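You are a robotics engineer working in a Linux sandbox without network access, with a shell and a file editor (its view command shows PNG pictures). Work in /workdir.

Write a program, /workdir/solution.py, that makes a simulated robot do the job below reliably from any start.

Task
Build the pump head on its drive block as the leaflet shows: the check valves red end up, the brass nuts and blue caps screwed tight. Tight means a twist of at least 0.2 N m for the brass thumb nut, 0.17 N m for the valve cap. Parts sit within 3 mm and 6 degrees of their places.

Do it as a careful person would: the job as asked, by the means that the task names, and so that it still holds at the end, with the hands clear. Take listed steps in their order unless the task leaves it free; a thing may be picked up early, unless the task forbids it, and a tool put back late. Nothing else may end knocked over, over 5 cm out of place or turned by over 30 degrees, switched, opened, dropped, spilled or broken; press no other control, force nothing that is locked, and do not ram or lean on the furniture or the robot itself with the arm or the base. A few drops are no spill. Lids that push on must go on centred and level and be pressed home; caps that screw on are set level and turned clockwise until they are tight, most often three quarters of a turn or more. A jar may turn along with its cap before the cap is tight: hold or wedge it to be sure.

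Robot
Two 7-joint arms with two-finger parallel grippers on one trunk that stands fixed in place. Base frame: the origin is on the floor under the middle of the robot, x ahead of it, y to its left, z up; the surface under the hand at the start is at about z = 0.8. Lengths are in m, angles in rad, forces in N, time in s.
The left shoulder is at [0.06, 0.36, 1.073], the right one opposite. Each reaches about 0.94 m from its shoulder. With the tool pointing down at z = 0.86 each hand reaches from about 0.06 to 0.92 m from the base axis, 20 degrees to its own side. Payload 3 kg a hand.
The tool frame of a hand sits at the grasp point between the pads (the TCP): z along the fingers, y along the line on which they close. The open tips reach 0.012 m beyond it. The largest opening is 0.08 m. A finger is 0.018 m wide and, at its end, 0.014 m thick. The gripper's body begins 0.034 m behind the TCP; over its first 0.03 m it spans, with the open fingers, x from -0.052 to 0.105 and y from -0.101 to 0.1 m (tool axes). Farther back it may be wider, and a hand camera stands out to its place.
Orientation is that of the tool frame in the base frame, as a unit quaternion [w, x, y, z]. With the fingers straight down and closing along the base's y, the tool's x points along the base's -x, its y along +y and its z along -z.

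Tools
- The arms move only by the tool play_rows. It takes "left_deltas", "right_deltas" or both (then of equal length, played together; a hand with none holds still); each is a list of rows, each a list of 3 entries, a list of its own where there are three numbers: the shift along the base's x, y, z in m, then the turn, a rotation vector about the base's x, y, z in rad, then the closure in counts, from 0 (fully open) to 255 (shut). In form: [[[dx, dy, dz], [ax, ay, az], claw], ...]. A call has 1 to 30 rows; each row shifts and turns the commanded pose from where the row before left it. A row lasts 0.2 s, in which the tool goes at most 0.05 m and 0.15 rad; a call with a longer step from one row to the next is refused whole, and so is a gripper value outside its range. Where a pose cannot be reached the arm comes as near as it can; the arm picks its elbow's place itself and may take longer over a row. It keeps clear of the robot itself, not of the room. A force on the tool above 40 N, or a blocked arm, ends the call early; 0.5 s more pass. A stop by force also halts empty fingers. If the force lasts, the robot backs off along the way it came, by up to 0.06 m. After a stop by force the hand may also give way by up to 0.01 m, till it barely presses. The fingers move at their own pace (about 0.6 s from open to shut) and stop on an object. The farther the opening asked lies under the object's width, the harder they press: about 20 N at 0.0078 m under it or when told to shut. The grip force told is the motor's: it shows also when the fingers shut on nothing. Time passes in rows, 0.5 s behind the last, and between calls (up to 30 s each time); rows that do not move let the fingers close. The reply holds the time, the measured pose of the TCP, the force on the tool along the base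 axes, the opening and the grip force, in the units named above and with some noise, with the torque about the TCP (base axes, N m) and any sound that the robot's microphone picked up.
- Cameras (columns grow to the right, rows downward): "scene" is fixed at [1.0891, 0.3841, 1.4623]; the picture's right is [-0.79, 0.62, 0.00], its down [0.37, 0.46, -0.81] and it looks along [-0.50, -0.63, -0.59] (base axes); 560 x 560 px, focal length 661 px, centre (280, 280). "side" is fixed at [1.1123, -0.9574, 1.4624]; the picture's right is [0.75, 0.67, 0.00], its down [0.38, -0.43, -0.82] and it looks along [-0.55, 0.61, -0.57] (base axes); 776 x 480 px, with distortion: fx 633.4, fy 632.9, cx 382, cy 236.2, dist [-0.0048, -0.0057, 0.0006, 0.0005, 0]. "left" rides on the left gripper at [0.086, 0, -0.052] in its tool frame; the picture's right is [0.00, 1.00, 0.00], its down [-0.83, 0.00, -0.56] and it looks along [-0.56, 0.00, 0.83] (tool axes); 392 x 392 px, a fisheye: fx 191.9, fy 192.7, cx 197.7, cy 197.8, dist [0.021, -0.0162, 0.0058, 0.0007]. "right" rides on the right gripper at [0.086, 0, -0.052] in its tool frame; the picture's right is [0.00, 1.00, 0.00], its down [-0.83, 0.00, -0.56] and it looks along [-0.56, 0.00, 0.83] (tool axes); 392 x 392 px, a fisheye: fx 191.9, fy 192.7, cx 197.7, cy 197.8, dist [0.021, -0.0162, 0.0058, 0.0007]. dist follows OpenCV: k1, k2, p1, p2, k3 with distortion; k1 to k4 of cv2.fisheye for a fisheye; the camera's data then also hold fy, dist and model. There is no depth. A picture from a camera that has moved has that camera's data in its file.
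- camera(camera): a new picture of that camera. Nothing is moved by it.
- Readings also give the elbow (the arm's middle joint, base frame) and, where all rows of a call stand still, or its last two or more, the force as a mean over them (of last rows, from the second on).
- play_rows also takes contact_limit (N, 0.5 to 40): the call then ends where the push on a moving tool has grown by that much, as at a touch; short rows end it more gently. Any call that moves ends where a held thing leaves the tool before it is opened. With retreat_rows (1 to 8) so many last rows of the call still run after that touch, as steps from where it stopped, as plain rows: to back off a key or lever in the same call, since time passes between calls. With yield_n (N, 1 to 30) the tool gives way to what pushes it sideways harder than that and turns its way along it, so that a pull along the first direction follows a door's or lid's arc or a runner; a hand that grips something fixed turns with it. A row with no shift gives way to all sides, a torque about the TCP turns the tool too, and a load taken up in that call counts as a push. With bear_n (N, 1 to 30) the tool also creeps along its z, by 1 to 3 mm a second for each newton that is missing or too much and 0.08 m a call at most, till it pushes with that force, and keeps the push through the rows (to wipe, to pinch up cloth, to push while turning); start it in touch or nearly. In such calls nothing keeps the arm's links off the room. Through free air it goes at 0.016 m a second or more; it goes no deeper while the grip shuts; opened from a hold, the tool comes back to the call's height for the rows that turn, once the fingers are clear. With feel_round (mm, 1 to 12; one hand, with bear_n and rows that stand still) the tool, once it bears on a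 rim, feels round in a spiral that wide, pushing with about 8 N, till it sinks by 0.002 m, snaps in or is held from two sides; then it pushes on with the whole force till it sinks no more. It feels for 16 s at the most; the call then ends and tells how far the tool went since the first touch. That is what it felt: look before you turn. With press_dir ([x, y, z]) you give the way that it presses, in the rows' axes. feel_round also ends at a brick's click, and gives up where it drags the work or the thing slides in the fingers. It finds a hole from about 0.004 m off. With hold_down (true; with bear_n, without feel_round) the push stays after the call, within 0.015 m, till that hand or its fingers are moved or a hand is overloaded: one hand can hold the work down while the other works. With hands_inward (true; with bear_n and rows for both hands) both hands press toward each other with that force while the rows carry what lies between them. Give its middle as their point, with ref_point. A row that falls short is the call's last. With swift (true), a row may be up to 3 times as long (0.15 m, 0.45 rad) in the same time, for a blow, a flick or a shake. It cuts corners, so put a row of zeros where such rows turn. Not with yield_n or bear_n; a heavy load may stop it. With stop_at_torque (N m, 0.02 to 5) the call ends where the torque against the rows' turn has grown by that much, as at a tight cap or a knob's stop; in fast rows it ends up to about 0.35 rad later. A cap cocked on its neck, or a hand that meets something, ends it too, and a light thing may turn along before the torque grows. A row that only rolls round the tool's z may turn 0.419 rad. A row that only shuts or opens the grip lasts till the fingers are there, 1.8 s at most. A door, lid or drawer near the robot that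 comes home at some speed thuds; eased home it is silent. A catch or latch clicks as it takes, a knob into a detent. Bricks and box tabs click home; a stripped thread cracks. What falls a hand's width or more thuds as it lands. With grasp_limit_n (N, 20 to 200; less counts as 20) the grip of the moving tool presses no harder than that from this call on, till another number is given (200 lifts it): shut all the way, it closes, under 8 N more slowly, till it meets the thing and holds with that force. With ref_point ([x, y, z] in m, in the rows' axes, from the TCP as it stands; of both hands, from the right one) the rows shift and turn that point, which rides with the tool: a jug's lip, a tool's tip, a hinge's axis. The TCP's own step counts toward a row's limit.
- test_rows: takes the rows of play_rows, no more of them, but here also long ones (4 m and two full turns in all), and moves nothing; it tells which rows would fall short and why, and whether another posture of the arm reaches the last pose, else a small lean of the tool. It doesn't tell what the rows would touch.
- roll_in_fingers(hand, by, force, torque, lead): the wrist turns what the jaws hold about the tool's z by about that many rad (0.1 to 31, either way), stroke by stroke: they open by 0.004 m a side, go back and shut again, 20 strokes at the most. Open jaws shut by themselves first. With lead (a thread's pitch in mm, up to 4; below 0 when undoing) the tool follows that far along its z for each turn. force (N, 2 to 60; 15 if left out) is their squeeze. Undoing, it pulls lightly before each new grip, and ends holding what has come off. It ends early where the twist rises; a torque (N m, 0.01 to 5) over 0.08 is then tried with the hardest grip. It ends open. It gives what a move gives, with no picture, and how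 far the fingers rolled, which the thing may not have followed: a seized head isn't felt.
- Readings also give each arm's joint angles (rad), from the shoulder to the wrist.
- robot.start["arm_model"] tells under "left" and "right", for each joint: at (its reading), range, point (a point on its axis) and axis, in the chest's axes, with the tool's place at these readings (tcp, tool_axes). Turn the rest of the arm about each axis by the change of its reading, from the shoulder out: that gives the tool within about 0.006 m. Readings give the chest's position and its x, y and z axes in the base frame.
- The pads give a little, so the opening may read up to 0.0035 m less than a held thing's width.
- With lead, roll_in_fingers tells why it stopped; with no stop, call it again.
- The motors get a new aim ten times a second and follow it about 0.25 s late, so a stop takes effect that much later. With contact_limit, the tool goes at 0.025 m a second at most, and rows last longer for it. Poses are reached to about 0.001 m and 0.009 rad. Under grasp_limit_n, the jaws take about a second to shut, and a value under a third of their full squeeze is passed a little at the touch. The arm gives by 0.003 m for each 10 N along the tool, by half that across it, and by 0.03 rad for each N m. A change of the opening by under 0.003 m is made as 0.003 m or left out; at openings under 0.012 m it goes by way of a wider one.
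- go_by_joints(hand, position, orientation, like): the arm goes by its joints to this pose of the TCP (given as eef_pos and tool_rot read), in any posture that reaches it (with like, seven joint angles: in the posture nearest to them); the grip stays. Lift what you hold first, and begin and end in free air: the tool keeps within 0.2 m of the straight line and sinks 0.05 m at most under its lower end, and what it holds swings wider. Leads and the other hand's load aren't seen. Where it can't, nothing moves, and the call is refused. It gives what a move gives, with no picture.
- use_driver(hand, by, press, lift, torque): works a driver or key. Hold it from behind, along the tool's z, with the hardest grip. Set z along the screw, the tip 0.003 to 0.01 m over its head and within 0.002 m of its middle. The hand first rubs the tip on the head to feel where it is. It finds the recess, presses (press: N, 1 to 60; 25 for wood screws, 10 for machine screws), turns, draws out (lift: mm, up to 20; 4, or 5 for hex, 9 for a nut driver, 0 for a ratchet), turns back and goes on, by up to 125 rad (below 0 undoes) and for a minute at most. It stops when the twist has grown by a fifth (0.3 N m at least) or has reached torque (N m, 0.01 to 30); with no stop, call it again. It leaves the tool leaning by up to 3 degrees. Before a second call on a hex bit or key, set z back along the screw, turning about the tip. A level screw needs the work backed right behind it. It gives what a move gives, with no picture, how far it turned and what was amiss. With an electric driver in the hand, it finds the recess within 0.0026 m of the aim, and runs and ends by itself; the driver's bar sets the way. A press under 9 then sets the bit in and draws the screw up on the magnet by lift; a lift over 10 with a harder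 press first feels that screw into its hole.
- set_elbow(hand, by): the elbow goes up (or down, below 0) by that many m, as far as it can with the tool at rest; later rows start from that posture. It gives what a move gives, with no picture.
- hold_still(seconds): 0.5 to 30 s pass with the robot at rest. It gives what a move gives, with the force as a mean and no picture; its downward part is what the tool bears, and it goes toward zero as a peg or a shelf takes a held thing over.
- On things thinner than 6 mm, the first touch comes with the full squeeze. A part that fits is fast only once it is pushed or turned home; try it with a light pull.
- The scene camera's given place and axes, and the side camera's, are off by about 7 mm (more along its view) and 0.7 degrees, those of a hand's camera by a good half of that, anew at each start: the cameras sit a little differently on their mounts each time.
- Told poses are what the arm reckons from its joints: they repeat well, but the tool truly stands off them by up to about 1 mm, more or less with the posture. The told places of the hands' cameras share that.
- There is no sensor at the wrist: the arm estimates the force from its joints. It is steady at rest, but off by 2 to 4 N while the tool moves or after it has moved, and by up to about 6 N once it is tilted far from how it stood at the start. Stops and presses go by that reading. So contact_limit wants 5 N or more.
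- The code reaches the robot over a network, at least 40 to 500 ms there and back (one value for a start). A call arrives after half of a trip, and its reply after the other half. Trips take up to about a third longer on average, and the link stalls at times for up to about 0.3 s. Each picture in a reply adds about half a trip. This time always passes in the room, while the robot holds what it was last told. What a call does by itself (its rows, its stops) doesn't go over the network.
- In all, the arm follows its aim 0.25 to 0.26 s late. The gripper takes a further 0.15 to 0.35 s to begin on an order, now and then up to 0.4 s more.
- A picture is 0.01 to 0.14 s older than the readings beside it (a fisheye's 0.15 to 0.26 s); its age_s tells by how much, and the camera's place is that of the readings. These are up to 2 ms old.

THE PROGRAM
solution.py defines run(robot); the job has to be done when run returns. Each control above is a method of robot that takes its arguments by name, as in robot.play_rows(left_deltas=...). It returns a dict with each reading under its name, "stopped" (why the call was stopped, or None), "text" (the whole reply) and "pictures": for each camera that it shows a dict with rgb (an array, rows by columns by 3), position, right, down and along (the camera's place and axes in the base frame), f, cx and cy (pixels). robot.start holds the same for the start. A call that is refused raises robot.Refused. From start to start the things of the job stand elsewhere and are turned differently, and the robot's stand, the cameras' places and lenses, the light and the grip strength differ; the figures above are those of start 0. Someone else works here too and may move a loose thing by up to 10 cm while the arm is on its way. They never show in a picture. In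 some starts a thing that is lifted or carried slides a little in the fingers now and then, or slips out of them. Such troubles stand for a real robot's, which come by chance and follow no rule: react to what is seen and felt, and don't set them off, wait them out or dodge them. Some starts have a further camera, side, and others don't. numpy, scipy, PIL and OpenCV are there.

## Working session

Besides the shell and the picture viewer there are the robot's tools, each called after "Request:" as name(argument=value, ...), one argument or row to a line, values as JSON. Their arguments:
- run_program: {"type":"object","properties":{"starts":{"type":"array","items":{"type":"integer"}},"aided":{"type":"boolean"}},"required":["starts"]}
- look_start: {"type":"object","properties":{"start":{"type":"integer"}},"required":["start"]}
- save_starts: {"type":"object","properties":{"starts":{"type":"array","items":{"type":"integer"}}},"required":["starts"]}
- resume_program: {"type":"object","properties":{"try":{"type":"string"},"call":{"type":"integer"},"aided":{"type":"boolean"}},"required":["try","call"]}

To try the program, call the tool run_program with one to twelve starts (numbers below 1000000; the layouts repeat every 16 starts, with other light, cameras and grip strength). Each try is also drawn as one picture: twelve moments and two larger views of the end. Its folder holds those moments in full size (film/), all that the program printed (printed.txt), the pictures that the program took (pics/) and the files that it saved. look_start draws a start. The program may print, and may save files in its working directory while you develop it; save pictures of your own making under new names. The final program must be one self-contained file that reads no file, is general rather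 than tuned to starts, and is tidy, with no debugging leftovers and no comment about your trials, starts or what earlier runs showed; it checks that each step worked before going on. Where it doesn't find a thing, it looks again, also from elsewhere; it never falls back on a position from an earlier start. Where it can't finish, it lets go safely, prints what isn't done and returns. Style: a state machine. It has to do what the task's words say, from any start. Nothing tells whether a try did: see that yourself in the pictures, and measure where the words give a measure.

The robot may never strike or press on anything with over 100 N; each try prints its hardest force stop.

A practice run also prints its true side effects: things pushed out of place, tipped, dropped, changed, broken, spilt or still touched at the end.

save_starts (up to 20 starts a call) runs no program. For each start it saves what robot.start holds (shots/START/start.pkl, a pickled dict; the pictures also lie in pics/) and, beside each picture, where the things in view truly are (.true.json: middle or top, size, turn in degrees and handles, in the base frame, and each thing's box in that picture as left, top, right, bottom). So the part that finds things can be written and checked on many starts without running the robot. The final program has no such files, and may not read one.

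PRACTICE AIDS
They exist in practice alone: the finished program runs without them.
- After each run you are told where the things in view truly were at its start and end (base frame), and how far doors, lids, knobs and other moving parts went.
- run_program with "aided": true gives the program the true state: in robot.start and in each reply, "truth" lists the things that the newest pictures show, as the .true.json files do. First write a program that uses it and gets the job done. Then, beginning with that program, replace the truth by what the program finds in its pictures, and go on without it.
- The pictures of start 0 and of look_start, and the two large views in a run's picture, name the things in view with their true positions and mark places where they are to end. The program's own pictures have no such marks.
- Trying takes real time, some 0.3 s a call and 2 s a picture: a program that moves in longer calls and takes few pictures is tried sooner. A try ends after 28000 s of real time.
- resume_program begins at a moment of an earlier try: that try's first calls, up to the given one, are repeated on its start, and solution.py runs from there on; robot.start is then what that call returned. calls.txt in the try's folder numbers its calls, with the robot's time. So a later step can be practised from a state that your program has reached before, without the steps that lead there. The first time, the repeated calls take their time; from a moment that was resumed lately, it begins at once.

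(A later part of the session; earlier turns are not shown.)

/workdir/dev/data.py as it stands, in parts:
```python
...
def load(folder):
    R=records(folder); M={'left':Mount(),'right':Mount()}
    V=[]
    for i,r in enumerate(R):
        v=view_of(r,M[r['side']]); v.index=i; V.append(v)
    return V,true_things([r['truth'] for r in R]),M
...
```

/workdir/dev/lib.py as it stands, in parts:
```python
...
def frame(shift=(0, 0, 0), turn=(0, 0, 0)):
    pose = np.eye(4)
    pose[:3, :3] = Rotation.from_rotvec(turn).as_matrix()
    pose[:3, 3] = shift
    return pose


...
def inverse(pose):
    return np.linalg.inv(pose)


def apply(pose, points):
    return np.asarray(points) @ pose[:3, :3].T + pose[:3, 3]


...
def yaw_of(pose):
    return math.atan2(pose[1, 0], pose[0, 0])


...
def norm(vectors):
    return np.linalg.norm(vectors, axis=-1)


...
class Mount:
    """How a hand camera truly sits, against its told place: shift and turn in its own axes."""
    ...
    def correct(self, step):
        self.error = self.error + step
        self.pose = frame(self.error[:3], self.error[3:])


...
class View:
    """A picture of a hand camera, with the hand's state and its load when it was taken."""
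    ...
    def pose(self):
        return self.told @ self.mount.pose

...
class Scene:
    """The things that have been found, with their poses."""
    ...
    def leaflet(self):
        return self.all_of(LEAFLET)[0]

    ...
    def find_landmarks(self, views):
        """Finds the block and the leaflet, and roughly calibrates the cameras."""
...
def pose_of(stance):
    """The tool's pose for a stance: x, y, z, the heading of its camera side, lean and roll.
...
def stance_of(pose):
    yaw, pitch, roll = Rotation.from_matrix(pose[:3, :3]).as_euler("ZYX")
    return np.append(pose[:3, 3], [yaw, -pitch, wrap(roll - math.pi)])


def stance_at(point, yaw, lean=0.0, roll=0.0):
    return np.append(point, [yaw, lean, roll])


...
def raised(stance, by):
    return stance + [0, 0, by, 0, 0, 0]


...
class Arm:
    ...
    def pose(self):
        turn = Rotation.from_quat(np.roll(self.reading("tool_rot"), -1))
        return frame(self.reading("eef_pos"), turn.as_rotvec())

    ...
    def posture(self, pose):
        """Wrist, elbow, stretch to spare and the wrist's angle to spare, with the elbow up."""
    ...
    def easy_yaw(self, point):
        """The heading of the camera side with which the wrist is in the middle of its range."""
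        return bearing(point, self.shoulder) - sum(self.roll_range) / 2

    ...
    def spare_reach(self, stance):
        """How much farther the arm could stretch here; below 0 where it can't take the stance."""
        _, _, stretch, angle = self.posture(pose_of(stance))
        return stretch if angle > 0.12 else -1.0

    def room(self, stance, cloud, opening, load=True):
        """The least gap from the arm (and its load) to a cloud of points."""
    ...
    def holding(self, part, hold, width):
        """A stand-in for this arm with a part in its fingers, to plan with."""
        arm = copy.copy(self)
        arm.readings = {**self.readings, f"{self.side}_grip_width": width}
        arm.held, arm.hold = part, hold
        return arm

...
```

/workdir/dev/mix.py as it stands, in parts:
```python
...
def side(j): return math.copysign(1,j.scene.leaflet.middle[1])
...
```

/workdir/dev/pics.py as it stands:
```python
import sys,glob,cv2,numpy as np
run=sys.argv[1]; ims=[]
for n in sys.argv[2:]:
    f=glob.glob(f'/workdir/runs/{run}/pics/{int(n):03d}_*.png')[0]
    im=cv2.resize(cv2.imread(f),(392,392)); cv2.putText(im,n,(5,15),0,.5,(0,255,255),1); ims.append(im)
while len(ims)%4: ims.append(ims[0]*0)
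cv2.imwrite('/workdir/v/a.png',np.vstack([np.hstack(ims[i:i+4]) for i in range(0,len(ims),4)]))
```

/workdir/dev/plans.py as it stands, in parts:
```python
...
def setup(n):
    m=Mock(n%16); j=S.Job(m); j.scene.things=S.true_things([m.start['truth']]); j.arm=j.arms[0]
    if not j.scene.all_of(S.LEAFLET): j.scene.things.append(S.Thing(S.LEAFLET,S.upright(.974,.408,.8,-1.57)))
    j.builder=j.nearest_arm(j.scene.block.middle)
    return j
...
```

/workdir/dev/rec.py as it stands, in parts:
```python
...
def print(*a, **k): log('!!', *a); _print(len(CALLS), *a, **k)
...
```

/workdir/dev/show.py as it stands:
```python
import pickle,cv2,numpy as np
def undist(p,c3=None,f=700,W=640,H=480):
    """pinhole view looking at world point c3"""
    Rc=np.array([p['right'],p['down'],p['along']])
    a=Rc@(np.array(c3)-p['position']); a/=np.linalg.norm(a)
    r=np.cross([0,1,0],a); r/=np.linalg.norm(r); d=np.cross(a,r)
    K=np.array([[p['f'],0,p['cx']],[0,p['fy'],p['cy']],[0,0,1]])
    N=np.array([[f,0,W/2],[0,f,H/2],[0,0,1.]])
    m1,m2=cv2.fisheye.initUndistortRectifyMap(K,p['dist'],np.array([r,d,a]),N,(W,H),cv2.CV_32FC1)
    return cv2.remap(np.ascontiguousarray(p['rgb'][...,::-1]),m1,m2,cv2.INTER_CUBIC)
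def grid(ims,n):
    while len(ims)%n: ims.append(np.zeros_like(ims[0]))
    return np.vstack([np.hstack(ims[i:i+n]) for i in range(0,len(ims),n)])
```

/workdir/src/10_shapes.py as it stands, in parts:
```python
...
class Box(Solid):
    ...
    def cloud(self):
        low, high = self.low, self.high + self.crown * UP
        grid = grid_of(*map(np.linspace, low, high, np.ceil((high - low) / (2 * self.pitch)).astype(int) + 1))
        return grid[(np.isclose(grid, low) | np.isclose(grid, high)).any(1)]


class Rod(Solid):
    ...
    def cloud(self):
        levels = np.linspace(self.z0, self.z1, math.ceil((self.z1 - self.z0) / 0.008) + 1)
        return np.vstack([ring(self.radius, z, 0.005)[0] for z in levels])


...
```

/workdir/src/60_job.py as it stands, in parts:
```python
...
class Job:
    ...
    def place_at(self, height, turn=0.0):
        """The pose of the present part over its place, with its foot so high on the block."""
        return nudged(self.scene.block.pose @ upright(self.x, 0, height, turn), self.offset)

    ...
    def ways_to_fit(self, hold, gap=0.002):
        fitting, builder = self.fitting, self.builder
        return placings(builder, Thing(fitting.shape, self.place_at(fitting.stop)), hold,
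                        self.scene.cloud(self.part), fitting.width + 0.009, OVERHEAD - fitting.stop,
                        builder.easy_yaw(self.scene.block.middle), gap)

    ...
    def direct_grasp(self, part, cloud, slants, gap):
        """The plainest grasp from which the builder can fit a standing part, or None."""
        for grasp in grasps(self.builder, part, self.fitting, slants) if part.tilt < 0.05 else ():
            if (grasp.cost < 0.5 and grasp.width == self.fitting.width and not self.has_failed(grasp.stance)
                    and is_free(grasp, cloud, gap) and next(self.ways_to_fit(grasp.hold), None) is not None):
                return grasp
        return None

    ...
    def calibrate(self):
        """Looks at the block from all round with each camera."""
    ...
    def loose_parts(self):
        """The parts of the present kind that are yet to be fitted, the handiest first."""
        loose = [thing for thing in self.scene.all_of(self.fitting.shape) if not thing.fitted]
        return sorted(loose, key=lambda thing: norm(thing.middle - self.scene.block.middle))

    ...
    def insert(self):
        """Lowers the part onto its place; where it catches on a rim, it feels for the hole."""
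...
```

View /workdir/runs/036_start127/film.png

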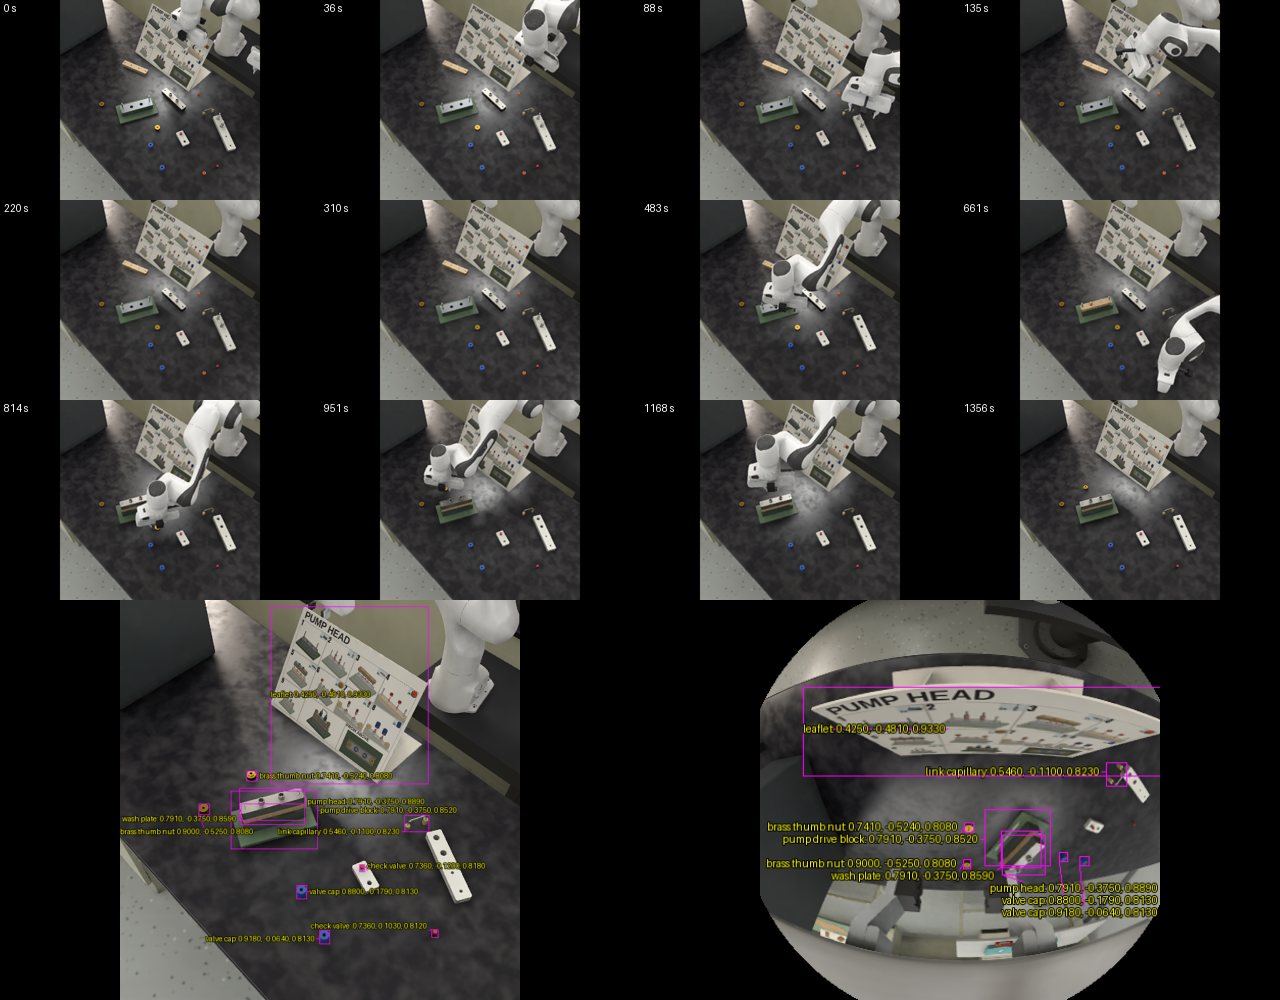

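```bash
cd /workdir; export OMP_NUM_THREADS=1; cat dev/mock.py; cat dev/build.sh; cat dev/mix.py; dev/build.sh dev/rec.py; timeout 300 python dev/blind.py 15; timeout 200 python dev/plans.py 15
```

```text
"""kinematic stand-in for the robot, to catch plain bugs before a real run"""
import pickle, json, glob, numpy as np, sys
from scipy.spatial.transform import Rotation as Rot
class Mock:
    class Refused(Exception): pass
    def __init__(s,n):
        s.start=pickle.load(open(f'/workdir/shots/{n}/start.pkl','rb'))
        s.start['truth']=[t for f in glob.glob(f'/workdir/shots/{n}/pics/*.true.json') for t in json.load(open(f))['things']]
        s.r={k:v for k,v in s.start.items() if k not in('pictures','arm_model','truth')}; s.calls=0; s.job=None
    def play_rows(s,**k):
        s.calls+=1
        if s.calls>2200: raise TimeoutError
        for h in('left','right'):
            rows=k.get(h+'_deltas')
            if not rows: continue
            assert 1<=len(rows)<=30; json.dumps(k)
            p=np.array(s.r[h+'_eef_pos']); R=Rot.from_quat(np.roll(s.r[h+'_tool_rot'],-1))
            for d,a,c in rows:
                assert np.linalg.norm(d)<=.05 and (np.linalg.norm(a)<=.15 or np.linalg.norm(a)<=.41 and np.linalg.norm(a[:2])<.02),(d,a)
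                p=p+d; R=Rot.from_rotvec(a)*R
            s.r[h+'_eef_pos']=p.tolist(); s.r[h+'_tool_rot']=np.roll(R.as_quat(),1).tolist(); s.r[h+'_grip_width']=.08*(1-c/255); s.r['time_s']+=.2*len(rows)+.7
            j=s.job(); s.r[h+'_gripper_force']=0
            if c==255 and j.part and j.grasp and j.steps: s.r[h+'_grip_width']=j.grasp.width; s.r[h+'_gripper_force']=20
            s.r[h+'_force']=[0,0,40 if sys._getframe(4).f_code.co_name=='press' else 0]
            if s.r[h+'_force'][2]: s.r[h+'_eef_pos'][2]-=.006
        return dict(s.r,pictures={},text='',stopped='the torque' if 'stop_at_torque' in k else None)
    def set_elbow(s,**k): return dict(s.r,pictures={},text='')
    def roll_in_fingers(s,**k): return dict(s.r,pictures={},text='')
    def test_rows(s,**k): return dict(text='every row is in reach')
    def hold_still(s,**k): return dict(s.r,pictures={},text='')
    def camera(s,camera):
        s.calls+=1; p=dict(s.start['pictures'][camera]); p['rgb']=p['rgb']*0
        R0=Rot.from_quat(np.roll(s.start[camera+'_tool_rot'],-1)); R=Rot.from_quat(np.roll(s.r[camera+'_tool_rot'],-1))*R0.inv()
        p['position']=R.apply(np.subtract(p['position'],s.start[camera+'_eef_pos']))+s.r[camera+'_eef_pos']
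        for k in('right','down','along'): p[k]=R.apply(p[k])
        return dict(pictures={camera:p},stopped=None,text='',truth=s.start['truth'])
if __name__=='__main__':
    import runpy,time,os
    os.makedirs('/tmp/mock',exist_ok=True); os.chdir('/tmp/mock')
    g=runpy.run_path('/workdir/solution.py')
    for n in map(int,sys.argv[1:]):
        m=Mock(n); t=time.time(); g['run'](m); print(n,'calls',m.calls,'sim',round(m.r['time_s']),'cpu',round(time.time()-t,1),len(g['REC'])); g['REC'].clear()
#!/bin/bash
# usage: build.sh [extra files...]  -> solution.py
cd /workdir; cat src/[0-9]*.py > dev/lib.py; cat dev/lib.py "$@" > solution.py; python3 -m py_compile solution.py
"""new layouts mixed from the known ones, planned offline:  mix.py seed count"""
import sys; sys.path.insert(0,'/workdir/dev')
from plans import *
from scipy.spatial import KDTree
L=[setup(n) for n in range(16)]
def side(j): return math.copysign(1,j.scene.leaflet.middle[1])
def mirrored(t,s): 
    p=t.pose; return S.Thing(t.shape,S.upright(p[0,3],p[1,3]*s,p[2,3],S.yaw_of(p)))
def make(seed):
    rng=np.random.default_rng(seed); n=seed%16; j=setup(n); sc=j.scene
    keep=[t for t in sc.things if t.shape in (S.BLOCK,S.LEAFLET,S.PISTON_HOLDER,S.VALVE_HOLDER,S.PISTON)]
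    def free(t,others,gap):
        return KDTree(np.vstack([o.cloud() for o in others])[:,:2]).query(t.cloud()[:,:2])[0].min()>gap and not any(S.overlap(t,o) for o in others)
    b=sc.block
    for _ in range(200):
        t=S.Thing(S.BLOCK,S.upright(*(b.pose[:2,3]+rng.normal(0,.03,2)),.8,rng.uniform(-3.14,3.14)))
        if free(t,[k for k in keep if k is not b],.03): b.pose=t.pose; break
    for shape in (S.PLATE,S.HEAD,S.LINK,S.CAP,S.CAP,S.NUT,S.NUT,S.SEAL,S.SEAL,S.VALVE,S.VALVE):
        for _ in range(500):
            o=L[rng.integers(16)]; kinds=(S.PLATE,S.HEAD) if shape in (S.PLATE,S.HEAD) else (S.LINK,S.CAP,S.NUT,S.SEAL,S.VALVE)
            src=rng.choice([t for t in o.scene.things if t.shape in kinds]); xy=src.pose[:2,3]*[1,side(o)*side(j)]+rng.normal(0,.02,2)
            t=S.Thing(shape,S.upright(*xy,.8,rng.uniform(-3.14,3.14)))
            if min(S.norm((t.middle-a.shoulder)[:2]) for a in j.arms)<.915 and free(t,keep,.022): keep.append(t); break
    sc.things=keep; j.builder=j.nearest_arm(b.middle); return j
if __name__=='__main__':
  a,c=int(sys.argv[1]),int(sys.argv[2])
  for seed in range(a,a+c):
    j=make(seed); t0=time.time(); b=j.scene.block.pose
    try: out=plan_all(j)
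    except Exception as e: out=[f'**EXC {e!r}']
    print(seed,f'{time.time()-t0:.0f}s',f'blk({b[0,3]:.2f},{b[1,3]:.2f},{math.degrees(S.yaw_of(b)):.0f})','; '.join(o for o in out if '**' in o or 'LEAF' in o),flush=True)
15 calls 989 sim 1389 cpu 47.3 pics 269 setdowns 4 sectors [3.0, 3.0, 3.0, 3.0, 3.0, 3.0, 3.0, 3.0]
     989 done: all parts are seated, and the nuts and caps took their twist
15 36s seal(0.49,-0.22,r0.45) direct l-0.20; seal(0.80,0.08,r0.79) l l0.00->(0.72,0.02); LEAFLET for nut(0.90,-0.53,r0.86) 31s [ 0.45 -0.28  0.92  0.65 -0.95 -1.03]; nut(0.90,-0.53,r0.86) r l0.35->(0.80,-0.52); valve(0.74,0.10,r0.72) direct l-0.20; cap(0.88,-0.18,r0.84) r l-0.20->(0.80,-0.18); cap(0.92,-0.06,r0.91) r l0.80->(0.78,-0.10); BACK [ 0.41 -0.68  0.92  0.63 -0.95 -1.03]
```

```bash
cd /workdir; export OMP_NUM_THREADS=1; cat > /tmp/t1.py <<'EOF'
import sys; sys.path.insert(0,'/workdir/dev')
from plans import *
np.set_printoptions(precision=3,suppress=True,linewidth=170)
j=setup(15)
for k in range(6):
    j.fitting,j.x=j.steps.pop(0); p=j.loose_parts()[0]; p.pose=j.place_at(j.fitting.seat); p.fitted=True
for flip in (1,-1):
    j.fitting,j.x=j.steps[0]; j.x*=flip; j.part=j.loose_parts()[0]
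    g=j.direct_grasp(j.part,j.scene.cloud(),S.PLUMB,0.004); arm=j.builder.holding(j.part,g.hold,g.width); cloud=j.scene.cloud(j.part)
    print('place',j.place_at(0)[:3,3], list(np.round(list(j.ways_to_fit(g.hold,0)),2)))
    turn=next(j.ways_to_fit(g.hold,0))
    for h in (.1018,.11,.13,.135,.14,.15,.16,.18):
        s=S.stance_of(j.place_at(h,turn)@S.inverse(g.hold))
        print(h,s,'spare %.4f'%arm.spare_reach(s),'room %.4f'%arm.room(s,cloud,g.width),'leaf %.4f'%arm.room(s,j.scene.leaflet.cloud(),g.width), arm.posture(S.pose_of(s))[1])
EOF
timeout 200 python /tmp/t1.py
```

```text
place [ 0.73  -0.345  0.8  ] [np.float64(0.26), np.float64(0.0), np.float64(0.52), np.float64(6.02), np.float64(0.79), np.float64(5.76), np.float64(1.05), np.float64(5.5), np.float64(1.31), np.float64(5.24), np.float64(1.57), np.float64(4.97), np.float64(1.83), np.float64(4.71), np.float64(2.09), np.float64(4.45), np.float64(2.36), np.float64(4.19), np.float64(2.62), np.float64(3.93), np.float64(2.88)]
0.1018 [ 0.73  -0.345  0.918 -2.286 -0.     0.   ] spare 0.1353 room -0.0132 leaf 0.0200 [ 0.292 -0.355  1.303]
0.11 [ 0.73  -0.345  0.926 -2.286 -0.     0.   ] spare 0.1345 room -0.0050 leaf 0.0200 [ 0.289 -0.355  1.306]
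0.13 [ 0.73  -0.345  0.946 -2.286 -0.     0.   ] spare 0.1321 room 0.0150 leaf 0.0200 [ 0.283 -0.355  1.312]
0.135 [ 0.73  -0.345  0.951 -2.286 -0.     0.   ] spare 0.1314 room 0.0200 leaf 0.0200 [ 0.281 -0.355  1.313]
0.14 [ 0.73  -0.345  0.956 -2.286 -0.     0.   ] spare 0.1306 room 0.0200 leaf 0.0200 [ 0.28  -0.355  1.315]
0.15 [ 0.73  -0.345  0.966 -2.286 -0.     0.   ] spare 0.1290 room 0.0200 leaf 0.0200 [ 0.277 -0.355  1.317]
0.16 [ 0.73  -0.345  0.976 -2.286 -0.     0.   ] spare 0.1272 room 0.0200 leaf 0.0200 [ 0.274 -0.355  1.32 ]
0.18 [ 0.73  -0.345  0.996 -2.286 -0.     0.   ] spare 0.1232 room 0.0200 leaf 0.0200 [ 0.268 -0.355  1.325]
place [ 0.852 -0.405  0.8  ] [np.float64(0.26), np.float64(0.0), np.float64(0.52), np.float64(6.02), np.float64(0.79), np.float64(5.76), np.float64(1.05), np.float64(5.5), np.float64(1.31), np.float64(5.24), np.float64(1.57), np.float64(4.97), np.float64(1.83), np.float64(4.71), np.float64(2.09), np.float64(4.45), np.float64(2.36), np.float64(4.19), np.float64(2.62), np.float64(3.93)]
0.1018 [ 0.852 -0.405  0.918 -2.286 -0.     0.   ] spare 0.0123 room -0.0132 leaf 0.0057 [ 0.374 -0.378  1.162]
0.11 [ 0.852 -0.405  0.926 -2.286 -0.     0.   ] spare 0.0117 room -0.0050 leaf 0.0076 [ 0.373 -0.378  1.164]
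0.13 [ 0.852 -0.405  0.946 -2.286 -0.     0.   ] spare 0.0097 room 0.0109 leaf 0.0109 [ 0.372 -0.378  1.167]
0.135 [ 0.852 -0.405  0.951 -2.286 -0.     0.   ] spare 0.0091 room 0.0114 leaf 0.0114 [ 0.372 -0.378  1.168]
0.14 [ 0.852 -0.405  0.956 -2.286 -0.     0.   ] spare 0.0085 room 0.0117 leaf 0.0117 [ 0.372 -0.378  1.168]
0.15 [ 0.852 -0.405  0.966 -2.286 -0.     0.   ] spare 0.0072 room 0.0117 leaf 0.0117 [ 0.372 -0.378  1.168]
0.16 [ 0.852 -0.405  0.976 -2.286 -0.     0.   ] spare 0.0057 room 0.0107 leaf 0.0107 [ 0.372 -0.378  1.167]
0.18 [ 0.852 -0.405  0.996 -2.286 -0.     0.   ] spare 0.0023 room 0.0038 leaf 0.0038 [ 0.374 -0.378  1.16 ]
```

```bash
cd /workdir; export OMP_NUM_THREADS=1; cat > /tmp/t2.py <<'EOF'
import sys; sys.path.insert(0,'/workdir/dev')
from plans import *
np.set_printoptions(precision=3,suppress=True,linewidth=170)
for n in range(16):
    j=setup(n); b=j.scene.block; L=j.scene.leaflet; arm=j.builder
    out=[]
    for x in S.STUDS:
        p=S.apply(b.pose,(x,0,.146)); s=S.stance_at(p,arm.easy_yaw(p))
        lo=S.raised(s,-.034)
        out.append('r%.3f spare %.3f leaf %.3f/%.3f'%(S.norm((p-arm.shoulder)[:2]),arm.spare_reach(s),arm.room(s,L.cloud(),.03),arm.room(lo,L.cloud(),.03)))
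    print(n,'blk',b.pose[:2,3],'%4.0f'%math.degrees(S.yaw_of(b.pose)),'R%.3f'%S.norm(b.pose[:2,3]),'leaf',L.pose[:2,3],'%4.0f'%math.degrees(S.yaw_of(L.pose)),arm.side[0],' | '.join(out))
EOF
timeout 200 python /tmp/t2.py
```

```text
0 blk [ 0.619 -0.279]   94 R0.679 leaf [ 0.395 -0.581]   86 r r0.564 spare 0.237 leaf 0.020/0.020 | r0.574 spare 0.227 leaf 0.020/0.020
1 blk [ 0.665 -0.298]  -67 R0.729 leaf [ 0.434 -0.412]   89 r r0.592 spare 0.209 leaf 0.020/0.020 | r0.632 spare 0.170 leaf 0.020/0.020
2 blk [ 0.662 -0.306]   89 R0.729 leaf [ 0.421 -0.482]   89 r r0.601 spare 0.200 leaf 0.020/0.020 | r0.615 spare 0.186 leaf 0.020/0.020
3 blk [ 0.653 -0.193]  108 R0.681 leaf [ 0.428 -0.369]   90 r r0.623 spare 0.179 leaf 0.020/0.020 | r0.617 spare 0.184 leaf 0.020/0.020
4 blk [ 0.555 -0.261]  -91 R0.613 leaf [ 0.381 -0.512]   90 r r0.523 spare 0.203 leaf 0.020/0.020 | r0.495 spare 0.174 leaf 0.020/0.020
5 blk [ 0.67 -0.13]   90 R0.682 leaf [ 0.433 -0.417]   94 r r0.631 spare 0.170 leaf 0.020/0.020 | r0.679 spare 0.123 leaf 0.020/0.020
6 blk [0.724 0.131]  -90 R0.736 leaf [0.974 0.408]  -90 l r0.683 spare 0.119 leaf 0.020/0.020 | r0.727 spare 0.075 leaf 0.020/0.020
7 blk [ 0.727 -0.25 ] -166 R0.769 leaf [ 0.44  -0.523]   90 r r0.744 spare 0.059 leaf 0.020/0.020 | r0.608 spare 0.193 leaf 0.020/0.020
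8 blk [ 0.586 -0.167]   53 R0.609 leaf [ 0.365 -0.398]   89 r r0.505 spare 0.184 leaf 0.020/0.020 | r0.619 spare 0.183 leaf 0.020/0.020
9 blk [ 0.713 -0.225] -116 R0.748 leaf [ 0.428 -0.428]   90 r r0.710 spare 0.092 leaf 0.020/0.020 | r0.628 spare 0.174 leaf 0.020/0.020
10 blk [ 0.688 -0.203]  176 R0.717 leaf [ 0.38  -0.423]   93 r r0.712 spare 0.090 leaf 0.020/0.020 | r0.583 spare 0.218 leaf 0.020/0.020
11 blk [ 0.544 -0.11 ]    4 R0.555 leaf [ 0.421 -0.414]   89 r r0.483 spare 0.163 leaf 0.020/0.004 | r0.608 spare 0.193 leaf 0.020/0.020
12 blk [ 0.677 -0.166]  -65 R0.697 leaf [ 0.415 -0.415]   91 r r0.641 spare 0.160 leaf 0.020/0.020 | r0.659 spare 0.143 leaf 0.020/0.020
13 blk [ 0.601 -0.089]  142 R0.608 leaf [ 0.365 -0.315]   90 r r0.637 spare 0.164 leaf 0.020/0.020 | r0.579 spare 0.222 leaf 0.020/0.020
14 blk [ 0.682 -0.243]  105 R0.724 leaf [ 0.416 -0.405]   90 r r0.642 spare 0.160 leaf 0.020/0.020 | r0.631 spare 0.170 leaf 0.020/0.020
15 blk [ 0.791 -0.375]  -26 R0.875 leaf [ 0.425 -0.481]   91 r r0.670 spare 0.132 leaf 0.020/0.020 | r0.793 spare 0.010 leaf 0.011/0.004
```

```bash
cd /workdir; ls runs/036_start127/pics/*.png | sed 's/.*\///' | tr '\n' ' ' | cut -c1-900; echo; cat runs/036_start127/pics/011_left.json; ls runs | grep -E "start(15|31|47|63|79)$"
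```

```text
000_left.png 000_right.png 000_scene.png 000_side.png 011_left.png 015_left.png 018_left.png 022_left.png 028_right.png 032_right.png 035_right.png 039_right.png 045_right.png 048_right.png 052_right.png 056_right.png 061_right.png 064_right.png 073_left.png 080_left.png 085_left.png 091_left.png 096_left.png 099_left.png 1001_right.png 1004_right.png 1007_right.png 112_left.png 116_left.png 119_left.png 123_left.png 128_right.png 132_right.png 135_right.png 138_right.png 143_right.png 147_right.png 150_right.png 153_right.png 157_right.png 160_right.png 169_left.png 175_left.png 180_left.png 184_left.png 189_left.png 192_left.png 196_left.png 200_left.png 203_left.png 206_left.png 209_left.png 217_left.png 224_left.png 227_left.png 234_right.png 238_right.png 241_right.png 244_right.png 247_right.png 251_right.png 254_right.png 257_right.png 262_right.png 265_right.png 268_right.png 275

{"position": [0.4497, 0.4989, 1.2153], "right": [-0.0021, 1.0, -0.0002], "down": [0.9556, 0.002, 0.2945], "along": [0.2945, 0.0005, -0.9556], "f": 191.9, "cx": 197.7, "cy": 197.8, "fy": 192.7, "dist": [0.021, -0.0162, 0.0058, 0.0007], "model": "fisheye", "age_s": 0.195}022_start15
023_start15
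024_start15
028_start47
029_start63
033_start79
```

```bash
cd /workdir; python dev/pics.py 036_start127 73 80 85 91 96 99 169 175 180 184 189 192; grep -h -A1 -i calibrate runs/033_start79/log.txt runs/029_start63/log.txt runs/028_start47/log.txt | cut -c1-170 | head -40
```

```text
  21   calibrate 0.6402 drive block@[ 0.7903 -0.3747  0.8   ]/153.9 [#0 #1 #2 #3 #4 #5] [[ 3.6  2.6 -6.6 -3.8  7.1 -1.6] [-3.   1.8  0.7  2.2  7.7 -3.5]] <true [ 0.7 -0.3
  21   leaflet [0.71[ 0.425 -0.48 ] 0.45[ 0.426 -0.522] 0.45[ 0.318 -0.568] 0.38[ 0.423 -0.416] 0.21[ 0.371 -0.4  ]] 
  21 CALIBRATE t41  
  34   calibrate 0.6698 drive block@[ 0.7901 -0.3757  0.8   ]/153.8 [#8 #9 #10 #11 #12 #13] [[-2.5  2.5  1.2  5.8  4.2 -2.2]] <true [ 0.9  0.7 -0.5] z0.8 yaw-26 tilt0>
  56   calibrate 0.6678 drive block@[ 0.7906 -0.377   0.8   ]/152.9 [#14 #15 #16 #17 #18 #19] [[  0.4   1.2  -2.8 -12.    3.6  13.5]] <true [ 0.4  2.  -0.5] z0.8 yaw-26 t
  56 SWEEP t122  
--
  21   calibrate 0.2174 drive block@[ 0.7706 -0.4127  0.8   ]/152.5 [#0 #1 #2 #3 #4 #5] [[ -1.8   6.1  -3.1 -13.5  -6.1  -3.8] [  5.8 -10.3 -29.  -12.3   4.2  20.3]] <tru
  21   calibrate 0.5994 drive block@[ 0.7923 -0.3744  0.8   ]/153.8 [#0 #1 #2 #3 #4 #5] [[  3.7  -0.6 -10.8  -2.7   9.2  -0.6] [-1.3  1.6 -4.6 -4.  11.4 -4.8]] <true [-1.
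  21   leaflet [0.72[ 0.427 -0.479] 0.40[ 0.428 -0.549] 0.32[ 0.423 -0.426] 0.21[ 0.338 -0.598] 0.11[ 0.998 -0.641]] 
  21 CALIBRATE t38  
  35   calibrate 0.6423 drive block@[ 0.7917 -0.375   0.8   ]/153.8 [#8 #9 #10 #11 #12 #13] [[-1.   2.7 -4.7  1.7  7.9 -5.2]] <true [-0.7 -1.  -0.5] z0.8 yaw-26 tilt0>
  56   calibrate 0.6255 drive block@[ 0.7904 -0.3768  0.8   ]/152.8 [#14 #15 #16 #17 #18 #19] [[ 1.8 -2.4 -9.1 -7.3  5.3 16.3]] <true [ 0.6  0.8 -0.5] z0.8 yaw-26 tilt0>
  56 SWEEP t116  
--
  21   calibrate 0.6036 drive block@[ 0.7921 -0.3744  0.8   ]/153.8 [#0 #1 #2 #3 #4 #5] [[ 1.3 -1.3  2.4  2.8  8.7 -6. ] [  7.5  -0.9 -11.   -5.9   6.9   2.4]] <true [-1.
  21   leaflet [0.74[ 0.426 -0.479] 0.44[ 0.428 -0.546] 0.35[ 0.326 -0.615] 0.25[ 0.33 -0.54] 0.20[ 0.373 -0.414]] 
  21 CALIBRATE t40  
  34   calibrate 0.6271 drive block@[ 0.7915 -0.375   0.8   ]/153.6 [#8 #9 #10 #11 #12 #13] [[ 1.  -1.   2.9  4.7  5.2 -2.9]] <true [-0.5  0.  -0.5] z0.8 yaw-26 tilt0>
  51   calibrate 0.6788 drive block@[ 0.7911 -0.3769  0.8   ]/153.1 [#14 #15 #16 #17 #18 #19] [[ 4.9 -0.9 -8.  -7.   0.4 12.7]] <true [-0.1  1.9 -0.5] z0.8 yaw-26 tilt0>
  51 SWEEP t112  
```

View /workdir/v/a.png

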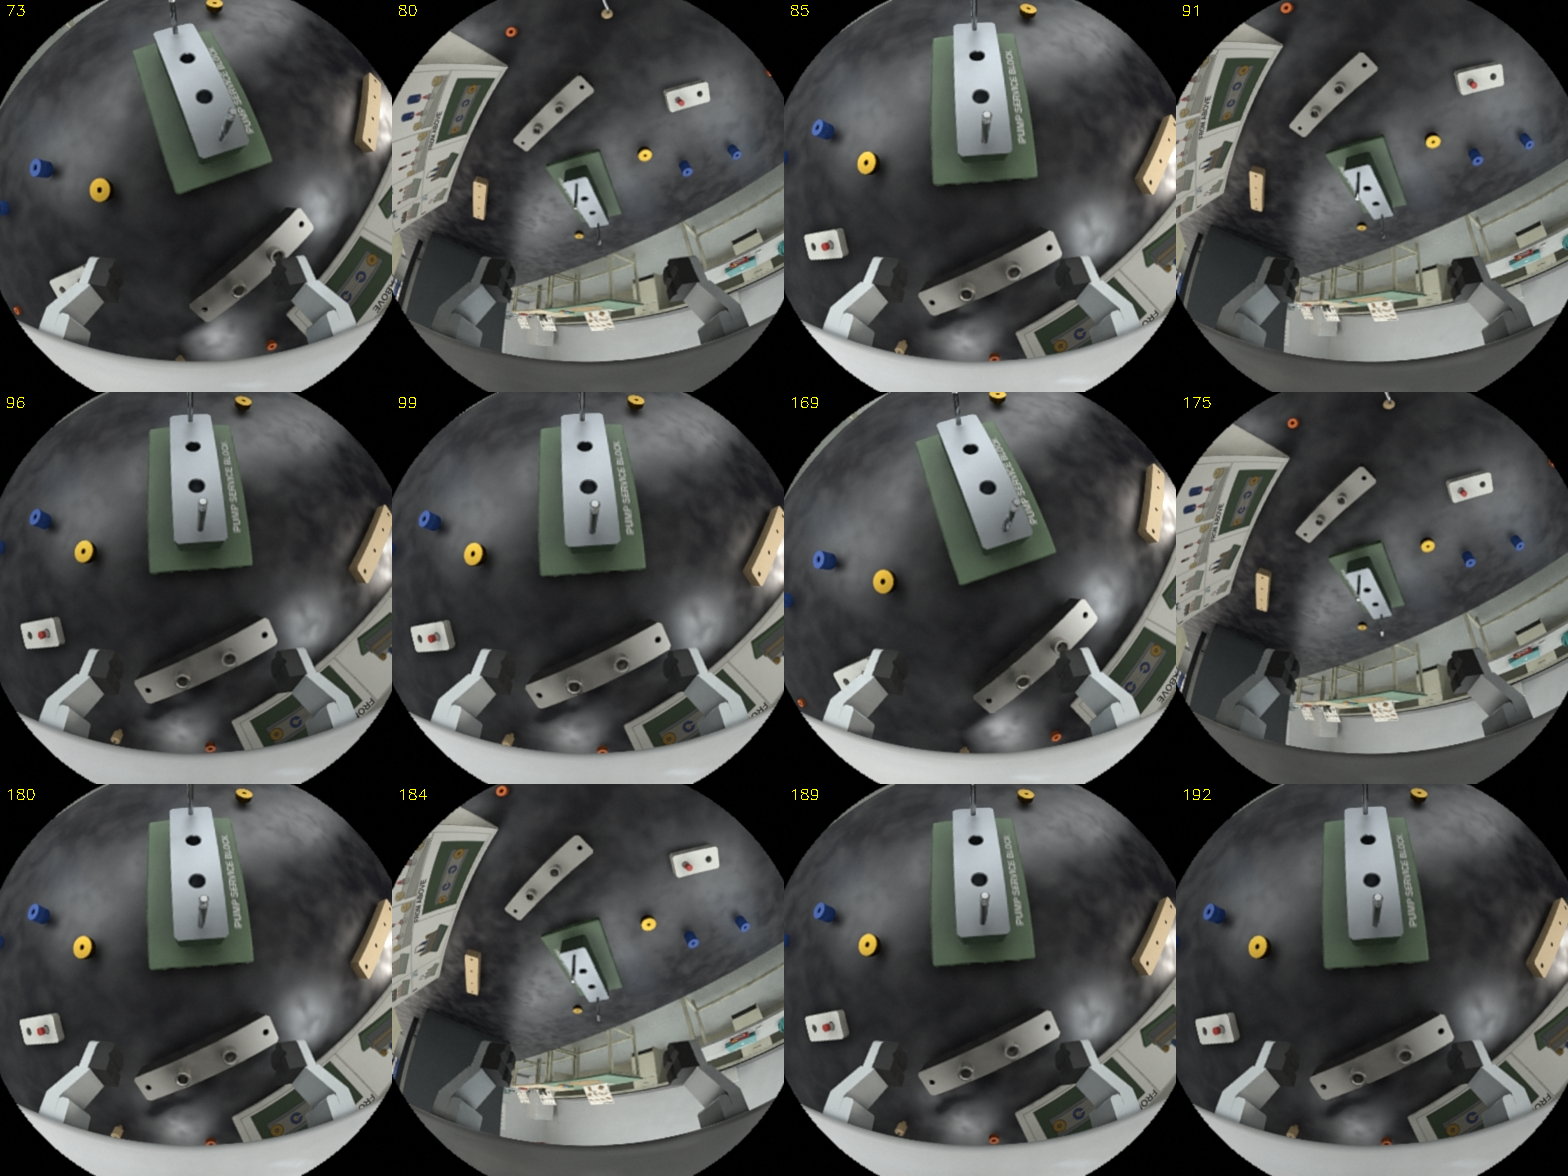

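```bash
cd /workdir; export OMP_NUM_THREADS=1; cat dev/ed.py; cat > dev/tv.py <<'EOF'
"""views from the pictures of a tidy run"""
import sys; sys.path.insert(0,'/workdir/dev')
from data import *
_S=pickle.load(open('/workdir/shots/0/start.pkl','rb'))
def _told(p):
    l,_,r=np.linalg.svd(np.array([p[k] for k in ('right','down','along')]).T); T=frame(p['position']); T[:3,:3]=l@r; return T
_REL={s:inverse(frame(_S[s+'_eef_pos'],Rotation.from_quat(np.roll(_S[s+'_tool_rot'],-1)).as_rotvec()))@_told(_S['pictures'][s]) for s in ('left','right')}
def tidy_view(run,n,M,opening=0.08):
    f=glob.glob(f'/workdir/runs/{run}/pics/{n:03d}_*.png')[0]; side=f[:-4].split('_')[-1]
    p=json.load(open(f[:-3]+'json')); p['rgb']=cv2.imread(f)[...,::-1]
    v=View(p,M[side],_told(p)@inverse(_REL[side]),opening); v.side=side; v.n=n; return v
def numbers(run): return sorted(int(f.split('/')[-1].split('_')[0]) for f in glob.glob(f'/workdir/runs/{run}/pics/*.png') if '/000_' not in f)
EOF
cat > /tmp/t3.py <<'EOF'
import sys; sys.path.insert(0,'/workdir/dev')
from tv import *
run='036_start127'; N=numbers(run); M={'left':Mount(),'right':Mount()}; V=[tidy_view(run,n,M) for n in N[:20]]
lib.note=lambda k,*a: k=='calibrate' and print(k,round(a[0],3),a[1].pose[:3,3],round(math.degrees(yaw_of(a[1].pose)),2),[m.error*1000 for m in M.values()])
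sc=Scene(); sc.find_landmarks(V[:8]); b=sc.block
sc.calibrate(b,V[8:14]); p=b.pose.copy(); e=M['left'].error.copy()
sc.calibrate(b,V[14:20])
for start in (e,e*0):
  for sp in (np.array([.01,.01,1e-5,1e-4,1e-4,.2]),np.array([.0005,.0005,1e-5,1e-4,1e-4,.002])):
    b.pose=p.copy(); M['left'].correct(start-M['left'].error); lib.FLAT_ON_BENCH=sp; sc.calibrate(b,V[14:20])
EOF
timeout 200 python /tmp/t3.py
```

```text
def sub(path, old, new):
    s=open(path).read(); assert s.count(old)==1,(path,s.count(old),old[:60]); open(path,'w').write(s.replace(old,new))
def between(path, start, end, new):
    s=open(path).read(); a=s.index(start); b=s.index(end,a) if end else len(s); open(path,'w').write(s[:a]+new+s[b:])
H,SH,VW,FI,SC,AR,PL,J=['/workdir/src/'+n+'.py' for n in '00_head 10_shapes 20_view 30_find 35_scene 40_arm 50_plan 60_job'.split()]
calibrate 0.249 [ 0.4647 -0.3675  0.8   ] 91.1 [array([  6.8148,  -0.6619,  -0.6933, -18.9968,   6.1261,   4.2072]), array([ 6.9372,  2.7619, -2.6867, 10.1589, -1.682 ,  3.3899])]
calibrate 0.643 [ 0.7921 -0.3747  0.8   ] 153.85 [array([ 6.2142,  0.574 , -0.5823, -9.484 , 21.3881,  7.2338]), array([ 4.9367, -4.3308,  1.5029,  4.0318,  5.1765, -8.2389])]
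calibrate 0.64 [ 0.7911 -0.3757  0.8   ] 153.82 [array([ 6.2142,  0.574 , -0.5823, -9.484 , 21.3881,  7.2338]), array([ 4.0226, -2.9626,  2.077 ,  8.1131,  5.2214, -7.0485])]
calibrate 0.38 [ 0.788  -0.3733  0.8   ] 152.94 [array([ 3.689 , 13.2409, -4.1157, 27.6586,  3.4258,  9.4234]), array([ 4.0226, -2.9626,  2.077 ,  8.1131,  5.2214, -7.0485])]
calibrate 0.38 [ 0.788  -0.3733  0.8   ] 152.94 [array([ 3.689 , 13.2409, -4.1157, 27.6586,  3.4258,  9.4234]), array([ 4.0226, -2.9626,  2.077 ,  8.1131,  5.2214, -7.0485])]
calibrate 0.409 [ 0.7886 -0.3729  0.8   ] 153.36 [array([ 3.6256, 12.8388, -4.2453, 26.785 ,  5.0607,  1.9003]), array([ 4.0226, -2.9626,  2.077 ,  8.1131,  5.2214, -7.0485])]
calibrate 0.659 [ 0.7911 -0.3774  0.8   ] 153.11 [array([ -0.0419,  -2.3735,  10.0342, -19.0418,  10.811 ,  15.3339]), array([ 4.0226, -2.9626,  2.077 ,  8.1131,  5.2214, -7.0485])]
calibrate 0.665 [ 0.7914 -0.3769  0.8   ] 153.43 [array([ -0.052 ,  -2.3497,  10.0922, -18.7228,  11.6227,   9.7589]), array([ 4.0226, -2.9626,  2.077 ,  8.1131,  5.2214, -7.0485])]
```

```bash
cd /workdir; for r in 033_start79 029_start63 028_start47; do grep -E "measure" runs/$r/log.txt | grep -v "drive block" | cut -c1-60,100-260 | head -8; echo; done; cat dev/rec.py | head -80
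```

```text
 104   measure piston [ 1.1  0.3 -0.2] merit 0.59 [#36 #37 # tilt0>
 141   measure piston [ 0.7  0.6 -0. ] merit 0.62 [#48 #49 #lt0>
 175   measure wash plate [ 1.5 -0.4  1. ] merit 0.85 [#60 #107 tilt0>
 211   measure piston seal [0.2 0.3 0.2] merit 0.76 [#72 #7326 tilt0>
 231   measure piston seal [-0.1 -0.5  0.3] merit 0.81 [#77 w-126 tilt0>
 267   measure piston seal [1.2 0.4 0.2] merit 0.76 [#89 #900 tilt0>
 286   measure piston seal [-0.8  0.  -0. ] merit 0.82 [#94 w-70 tilt0>
 323   measure pump head [-1.5 -1.3  0.7] merit 0.73 [#106 #aw-94 tilt0>

 133   measure piston holder [0.2 0.9 1.4] merit 0.70 [#48 #
 133   measure valve holder [-1.7  0.2  0.4] merit 0.70 [#48
 133   measure wash plate [ 2.  -0.9  0.2] merit 0.73 [#48 # yaw107 tilt0>
 133   measure pump head [-0.2 -0.3  0.2] merit 0.67 [#48 #4yaw-94 tilt0>
 133   measure valve cap [-0.1  0.8  0.1] merit 0.60 [#48 #4yaw2 tilt0>
 133   measure valve cap [-0.1  0.7  1.3] merit 0.48 [#48 #4yaw-107 tilt0>
 133   measure brass thumb nut [-0.1  1.1  0.2] merit 0.78 [ z0.8 yaw-12 tilt0>
 133   measure brass thumb nut [ 0.6 -0.5 -0.5] merit 0.72 [ z0.8 yaw27 tilt0>

  92   measure piston [ 0.7 -0.1 -0.4] merit 0.62 [#36 #37 # tilt0>
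 114   measure pump head [-0.7  0.5  0.7] merit 0.71 [#42 #4yaw-93 tilt0>
 114   measure brass thumb nut [-0.3  0.2 -0.4] merit 0.81 [ z0.8 yaw-12 tilt0>
 133   measure piston holder [0.4 0.3 1.1] merit 0.86 [#51 # yaw61 tilt0>
 133   measure link capillary [ 0.3 -0.2  0.5] merit 0.73 [#z0.8 yaw156 tilt0>
 133   measure piston [0.5 0.7 0.2] merit 0.61 [#51 #52 #53 1 tilt0>
 153   measure pump head [-0.1 -0.2  0.6] merit 0.70 [#60 #6yaw-93 tilt0>
 153   measure check valve [-0.9  0.  -0.1] merit 0.77 [#60 806 yaw70 tilt0>



import pickle, traceback, time as _time
np.set_printoptions(precision=4, suppress=True, linewidth=160)
REC, CALLS, LOG = [], [], []
_look, _call = Arm.look, Arm.call
def _rec_call(self, control, **arguments):
    reply = _call(self, control, **arguments)
    CALLS.append(dict(side=self.side, control=control, args=arguments, aim=self.aim.copy(), pose=self.pose,
                      held=(self.held.shape.name, self.hold.copy()) if self.held else None,
                      reply={k: v for k, v in reply.items() if k not in ('pictures',)}, tag=getattr(Arm, 'tag', '')))
    if control == 'camera':
        picture = dict(reply["pictures"][self.side])
        picture['rgb'] = cv2.imencode('.png', np.ascontiguousarray(picture['rgb']), [cv2.IMWRITE_PNG_COMPRESSION, 1])[1]
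        REC.append(dict(side=self.side, picture=picture, tool=self.pose, opening=self.opening, tag=getattr(Arm, 'tag', ''),
                    truth=reply.get('truth'), mount=self.mount.error.copy(), time=self.readings['time_s'], call=len(CALLS),
                    held=(self.held.shape.name, self.hold.copy()) if self.held else None,
                    q=self.reading('joint angles'), elbow=self.reading('elbow')))
    return reply
def _rec_look(self, *a, **k):
    view = _look(self, *a, **k); view.index = len(REC) - 1
    return view
Arm.look, Arm.call = _rec_look, _rec_call
def save_rec():
    for i in range(0, len(REC), 80): pickle.dump(REC[i:i + 80], open(f'rec{i // 80}.pkl', 'wb'))
    pickle.dump((STOCKS, PLANS), open('moments.pkl', 'wb')); pickle.dump(CALLS, open('calls.pkl', 'wb')); open('log.txt', 'w').write('\n'.join(LOG) + '\n')

SHAPES = {'pump drive block': BLOCK, 'wash plate': PLATE, 'pump head': HEAD, 'piston': PISTON, 'piston seal': SEAL, 'check valve': VALVE,
          'link capillary': LINK, 'brass thumb nut': NUT, 'valve cap': CAP, 'leaflet': LEAFLET, 'piston holder': PISTON_HOLDER, 'check valve holder': VALVE_HOLDER}
def true_things(lists):
    out = {}
    for L in lists:
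        for t in L or []:
            if t['name'] in SHAPES:
                out[(t['name'], round(t['centre'][0], 2), round(t['centre'][1], 2))] = Thing(SHAPES[t['name']], upright(*t['centre'][:2], t['foot_top_z'][0], math.radians(t['yaw'])))
    return list(out.values())

def _truth_of(thing):
    T = [t for t in (CALLS[-1]['reply'].get('truth') or [] if CALLS else []) if SHAPES.get(t['name']) is thing.shape]
    if not T: return ''
    t = min(T, key=lambda t: norm(np.subtract(t['centre'], thing.middle)))
    return f"<true {((np.subtract(t['centre'], thing.middle)) * 1e3).round(1)} z{t['foot_top_z'][0]} yaw{t['yaw']:.0f} tilt{t['tilt']}>"
def _fmt(x):
    if isinstance(x, Thing): return f"{x.shape.name}@{x.pose[:3, 3]}/{math.degrees(yaw_of(x.pose)):.1f}"
    if isinstance(x, Shape): return x.name
    if isinstance(x, View): return f"#{x.index}"
    if isinstance(x, Find): return f"{x.merit:.2f}{x.thing.middle[:2].round(3)}"
    if isinstance(x, list): return '[' + ' '.join(map(_fmt, x[:6])) + ']'
    if isinstance(x, float): return f'{x:.4f}'
    return str(x)
JOB = [None]
def log(*a): LOG.append(f"{len(CALLS):4d} " + ' '.join(map(_fmt, a)))
def note(kind, *a):
    j = JOB[0]
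    if kind == 'error':
        if isinstance(a[0], TimeoutError): raise a[0]
        if not isinstance(a[0], (Trouble, j.robot.Refused)): print('BUG', traceback.format_exc()[-900:])
    elif kind == 'measure':
        thing, found, merit, views = a
        log('  measure', thing.shape, ((found.pose - thing.pose)[:3, 3] * 1e3).round(1), f'merit {merit:.2f}', views[-4:], _truth_of(found))
    elif kind == 'hold':
        kept, views = a
        log('  hold', ((kept.pose - j.arm.hold)[:3, 3] * 1e3).round(2), f'sup {support(kept, views):.2f}', f'w {j.arm.opening}', views, _truth_of(j.part))
    elif kind == 'slide':
        merit, slid, kept, views = a
        log('    slide', f'{merit:.2f}', ((slid.middle - kept.middle) * 1e3).round(1), np.degrees(turn_between(kept.pose, slid.pose)).round(1))
    elif kind in ('between', 'over'):
        log('  ' + kind, f'sup {support(a[0], [a[1]], j.scene.things):.2f}', a[1], _truth_of(a[0]))
    elif kind == 'calibrate':
        log('  calibrate', *a, [(m.error * 1e3).round(1) for m in {v.mount for v in a[2]}], _truth_of(a[1]))
    else: log('  ' + kind, *a, _truth_of(j.part) if j.part else '')
_print = print
def print(*a, **k): log('!!', *a); _print(len(CALLS), *a, **k)
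def _wrap(name):
    f = getattr(Job, name)
    def g(self):
        Arm.tag = name; JOB[0] = self
        extra = ''
        if name in ('approach', 'set_down') and self.grasp: extra = f"{self.grasp.arm.side} {self.grasp.stance.round(3)} spot {None if self.spot is None else (self.spot.pose[:3, 3].round(3), round(Thing(self.part.shape, self.spot.pose).tilt, 2), self.spot.stance.round(2))}"
        log(name.upper(), f"t{self.arms[0].readings['time_s']:.0f}", self.part or '', extra)
```

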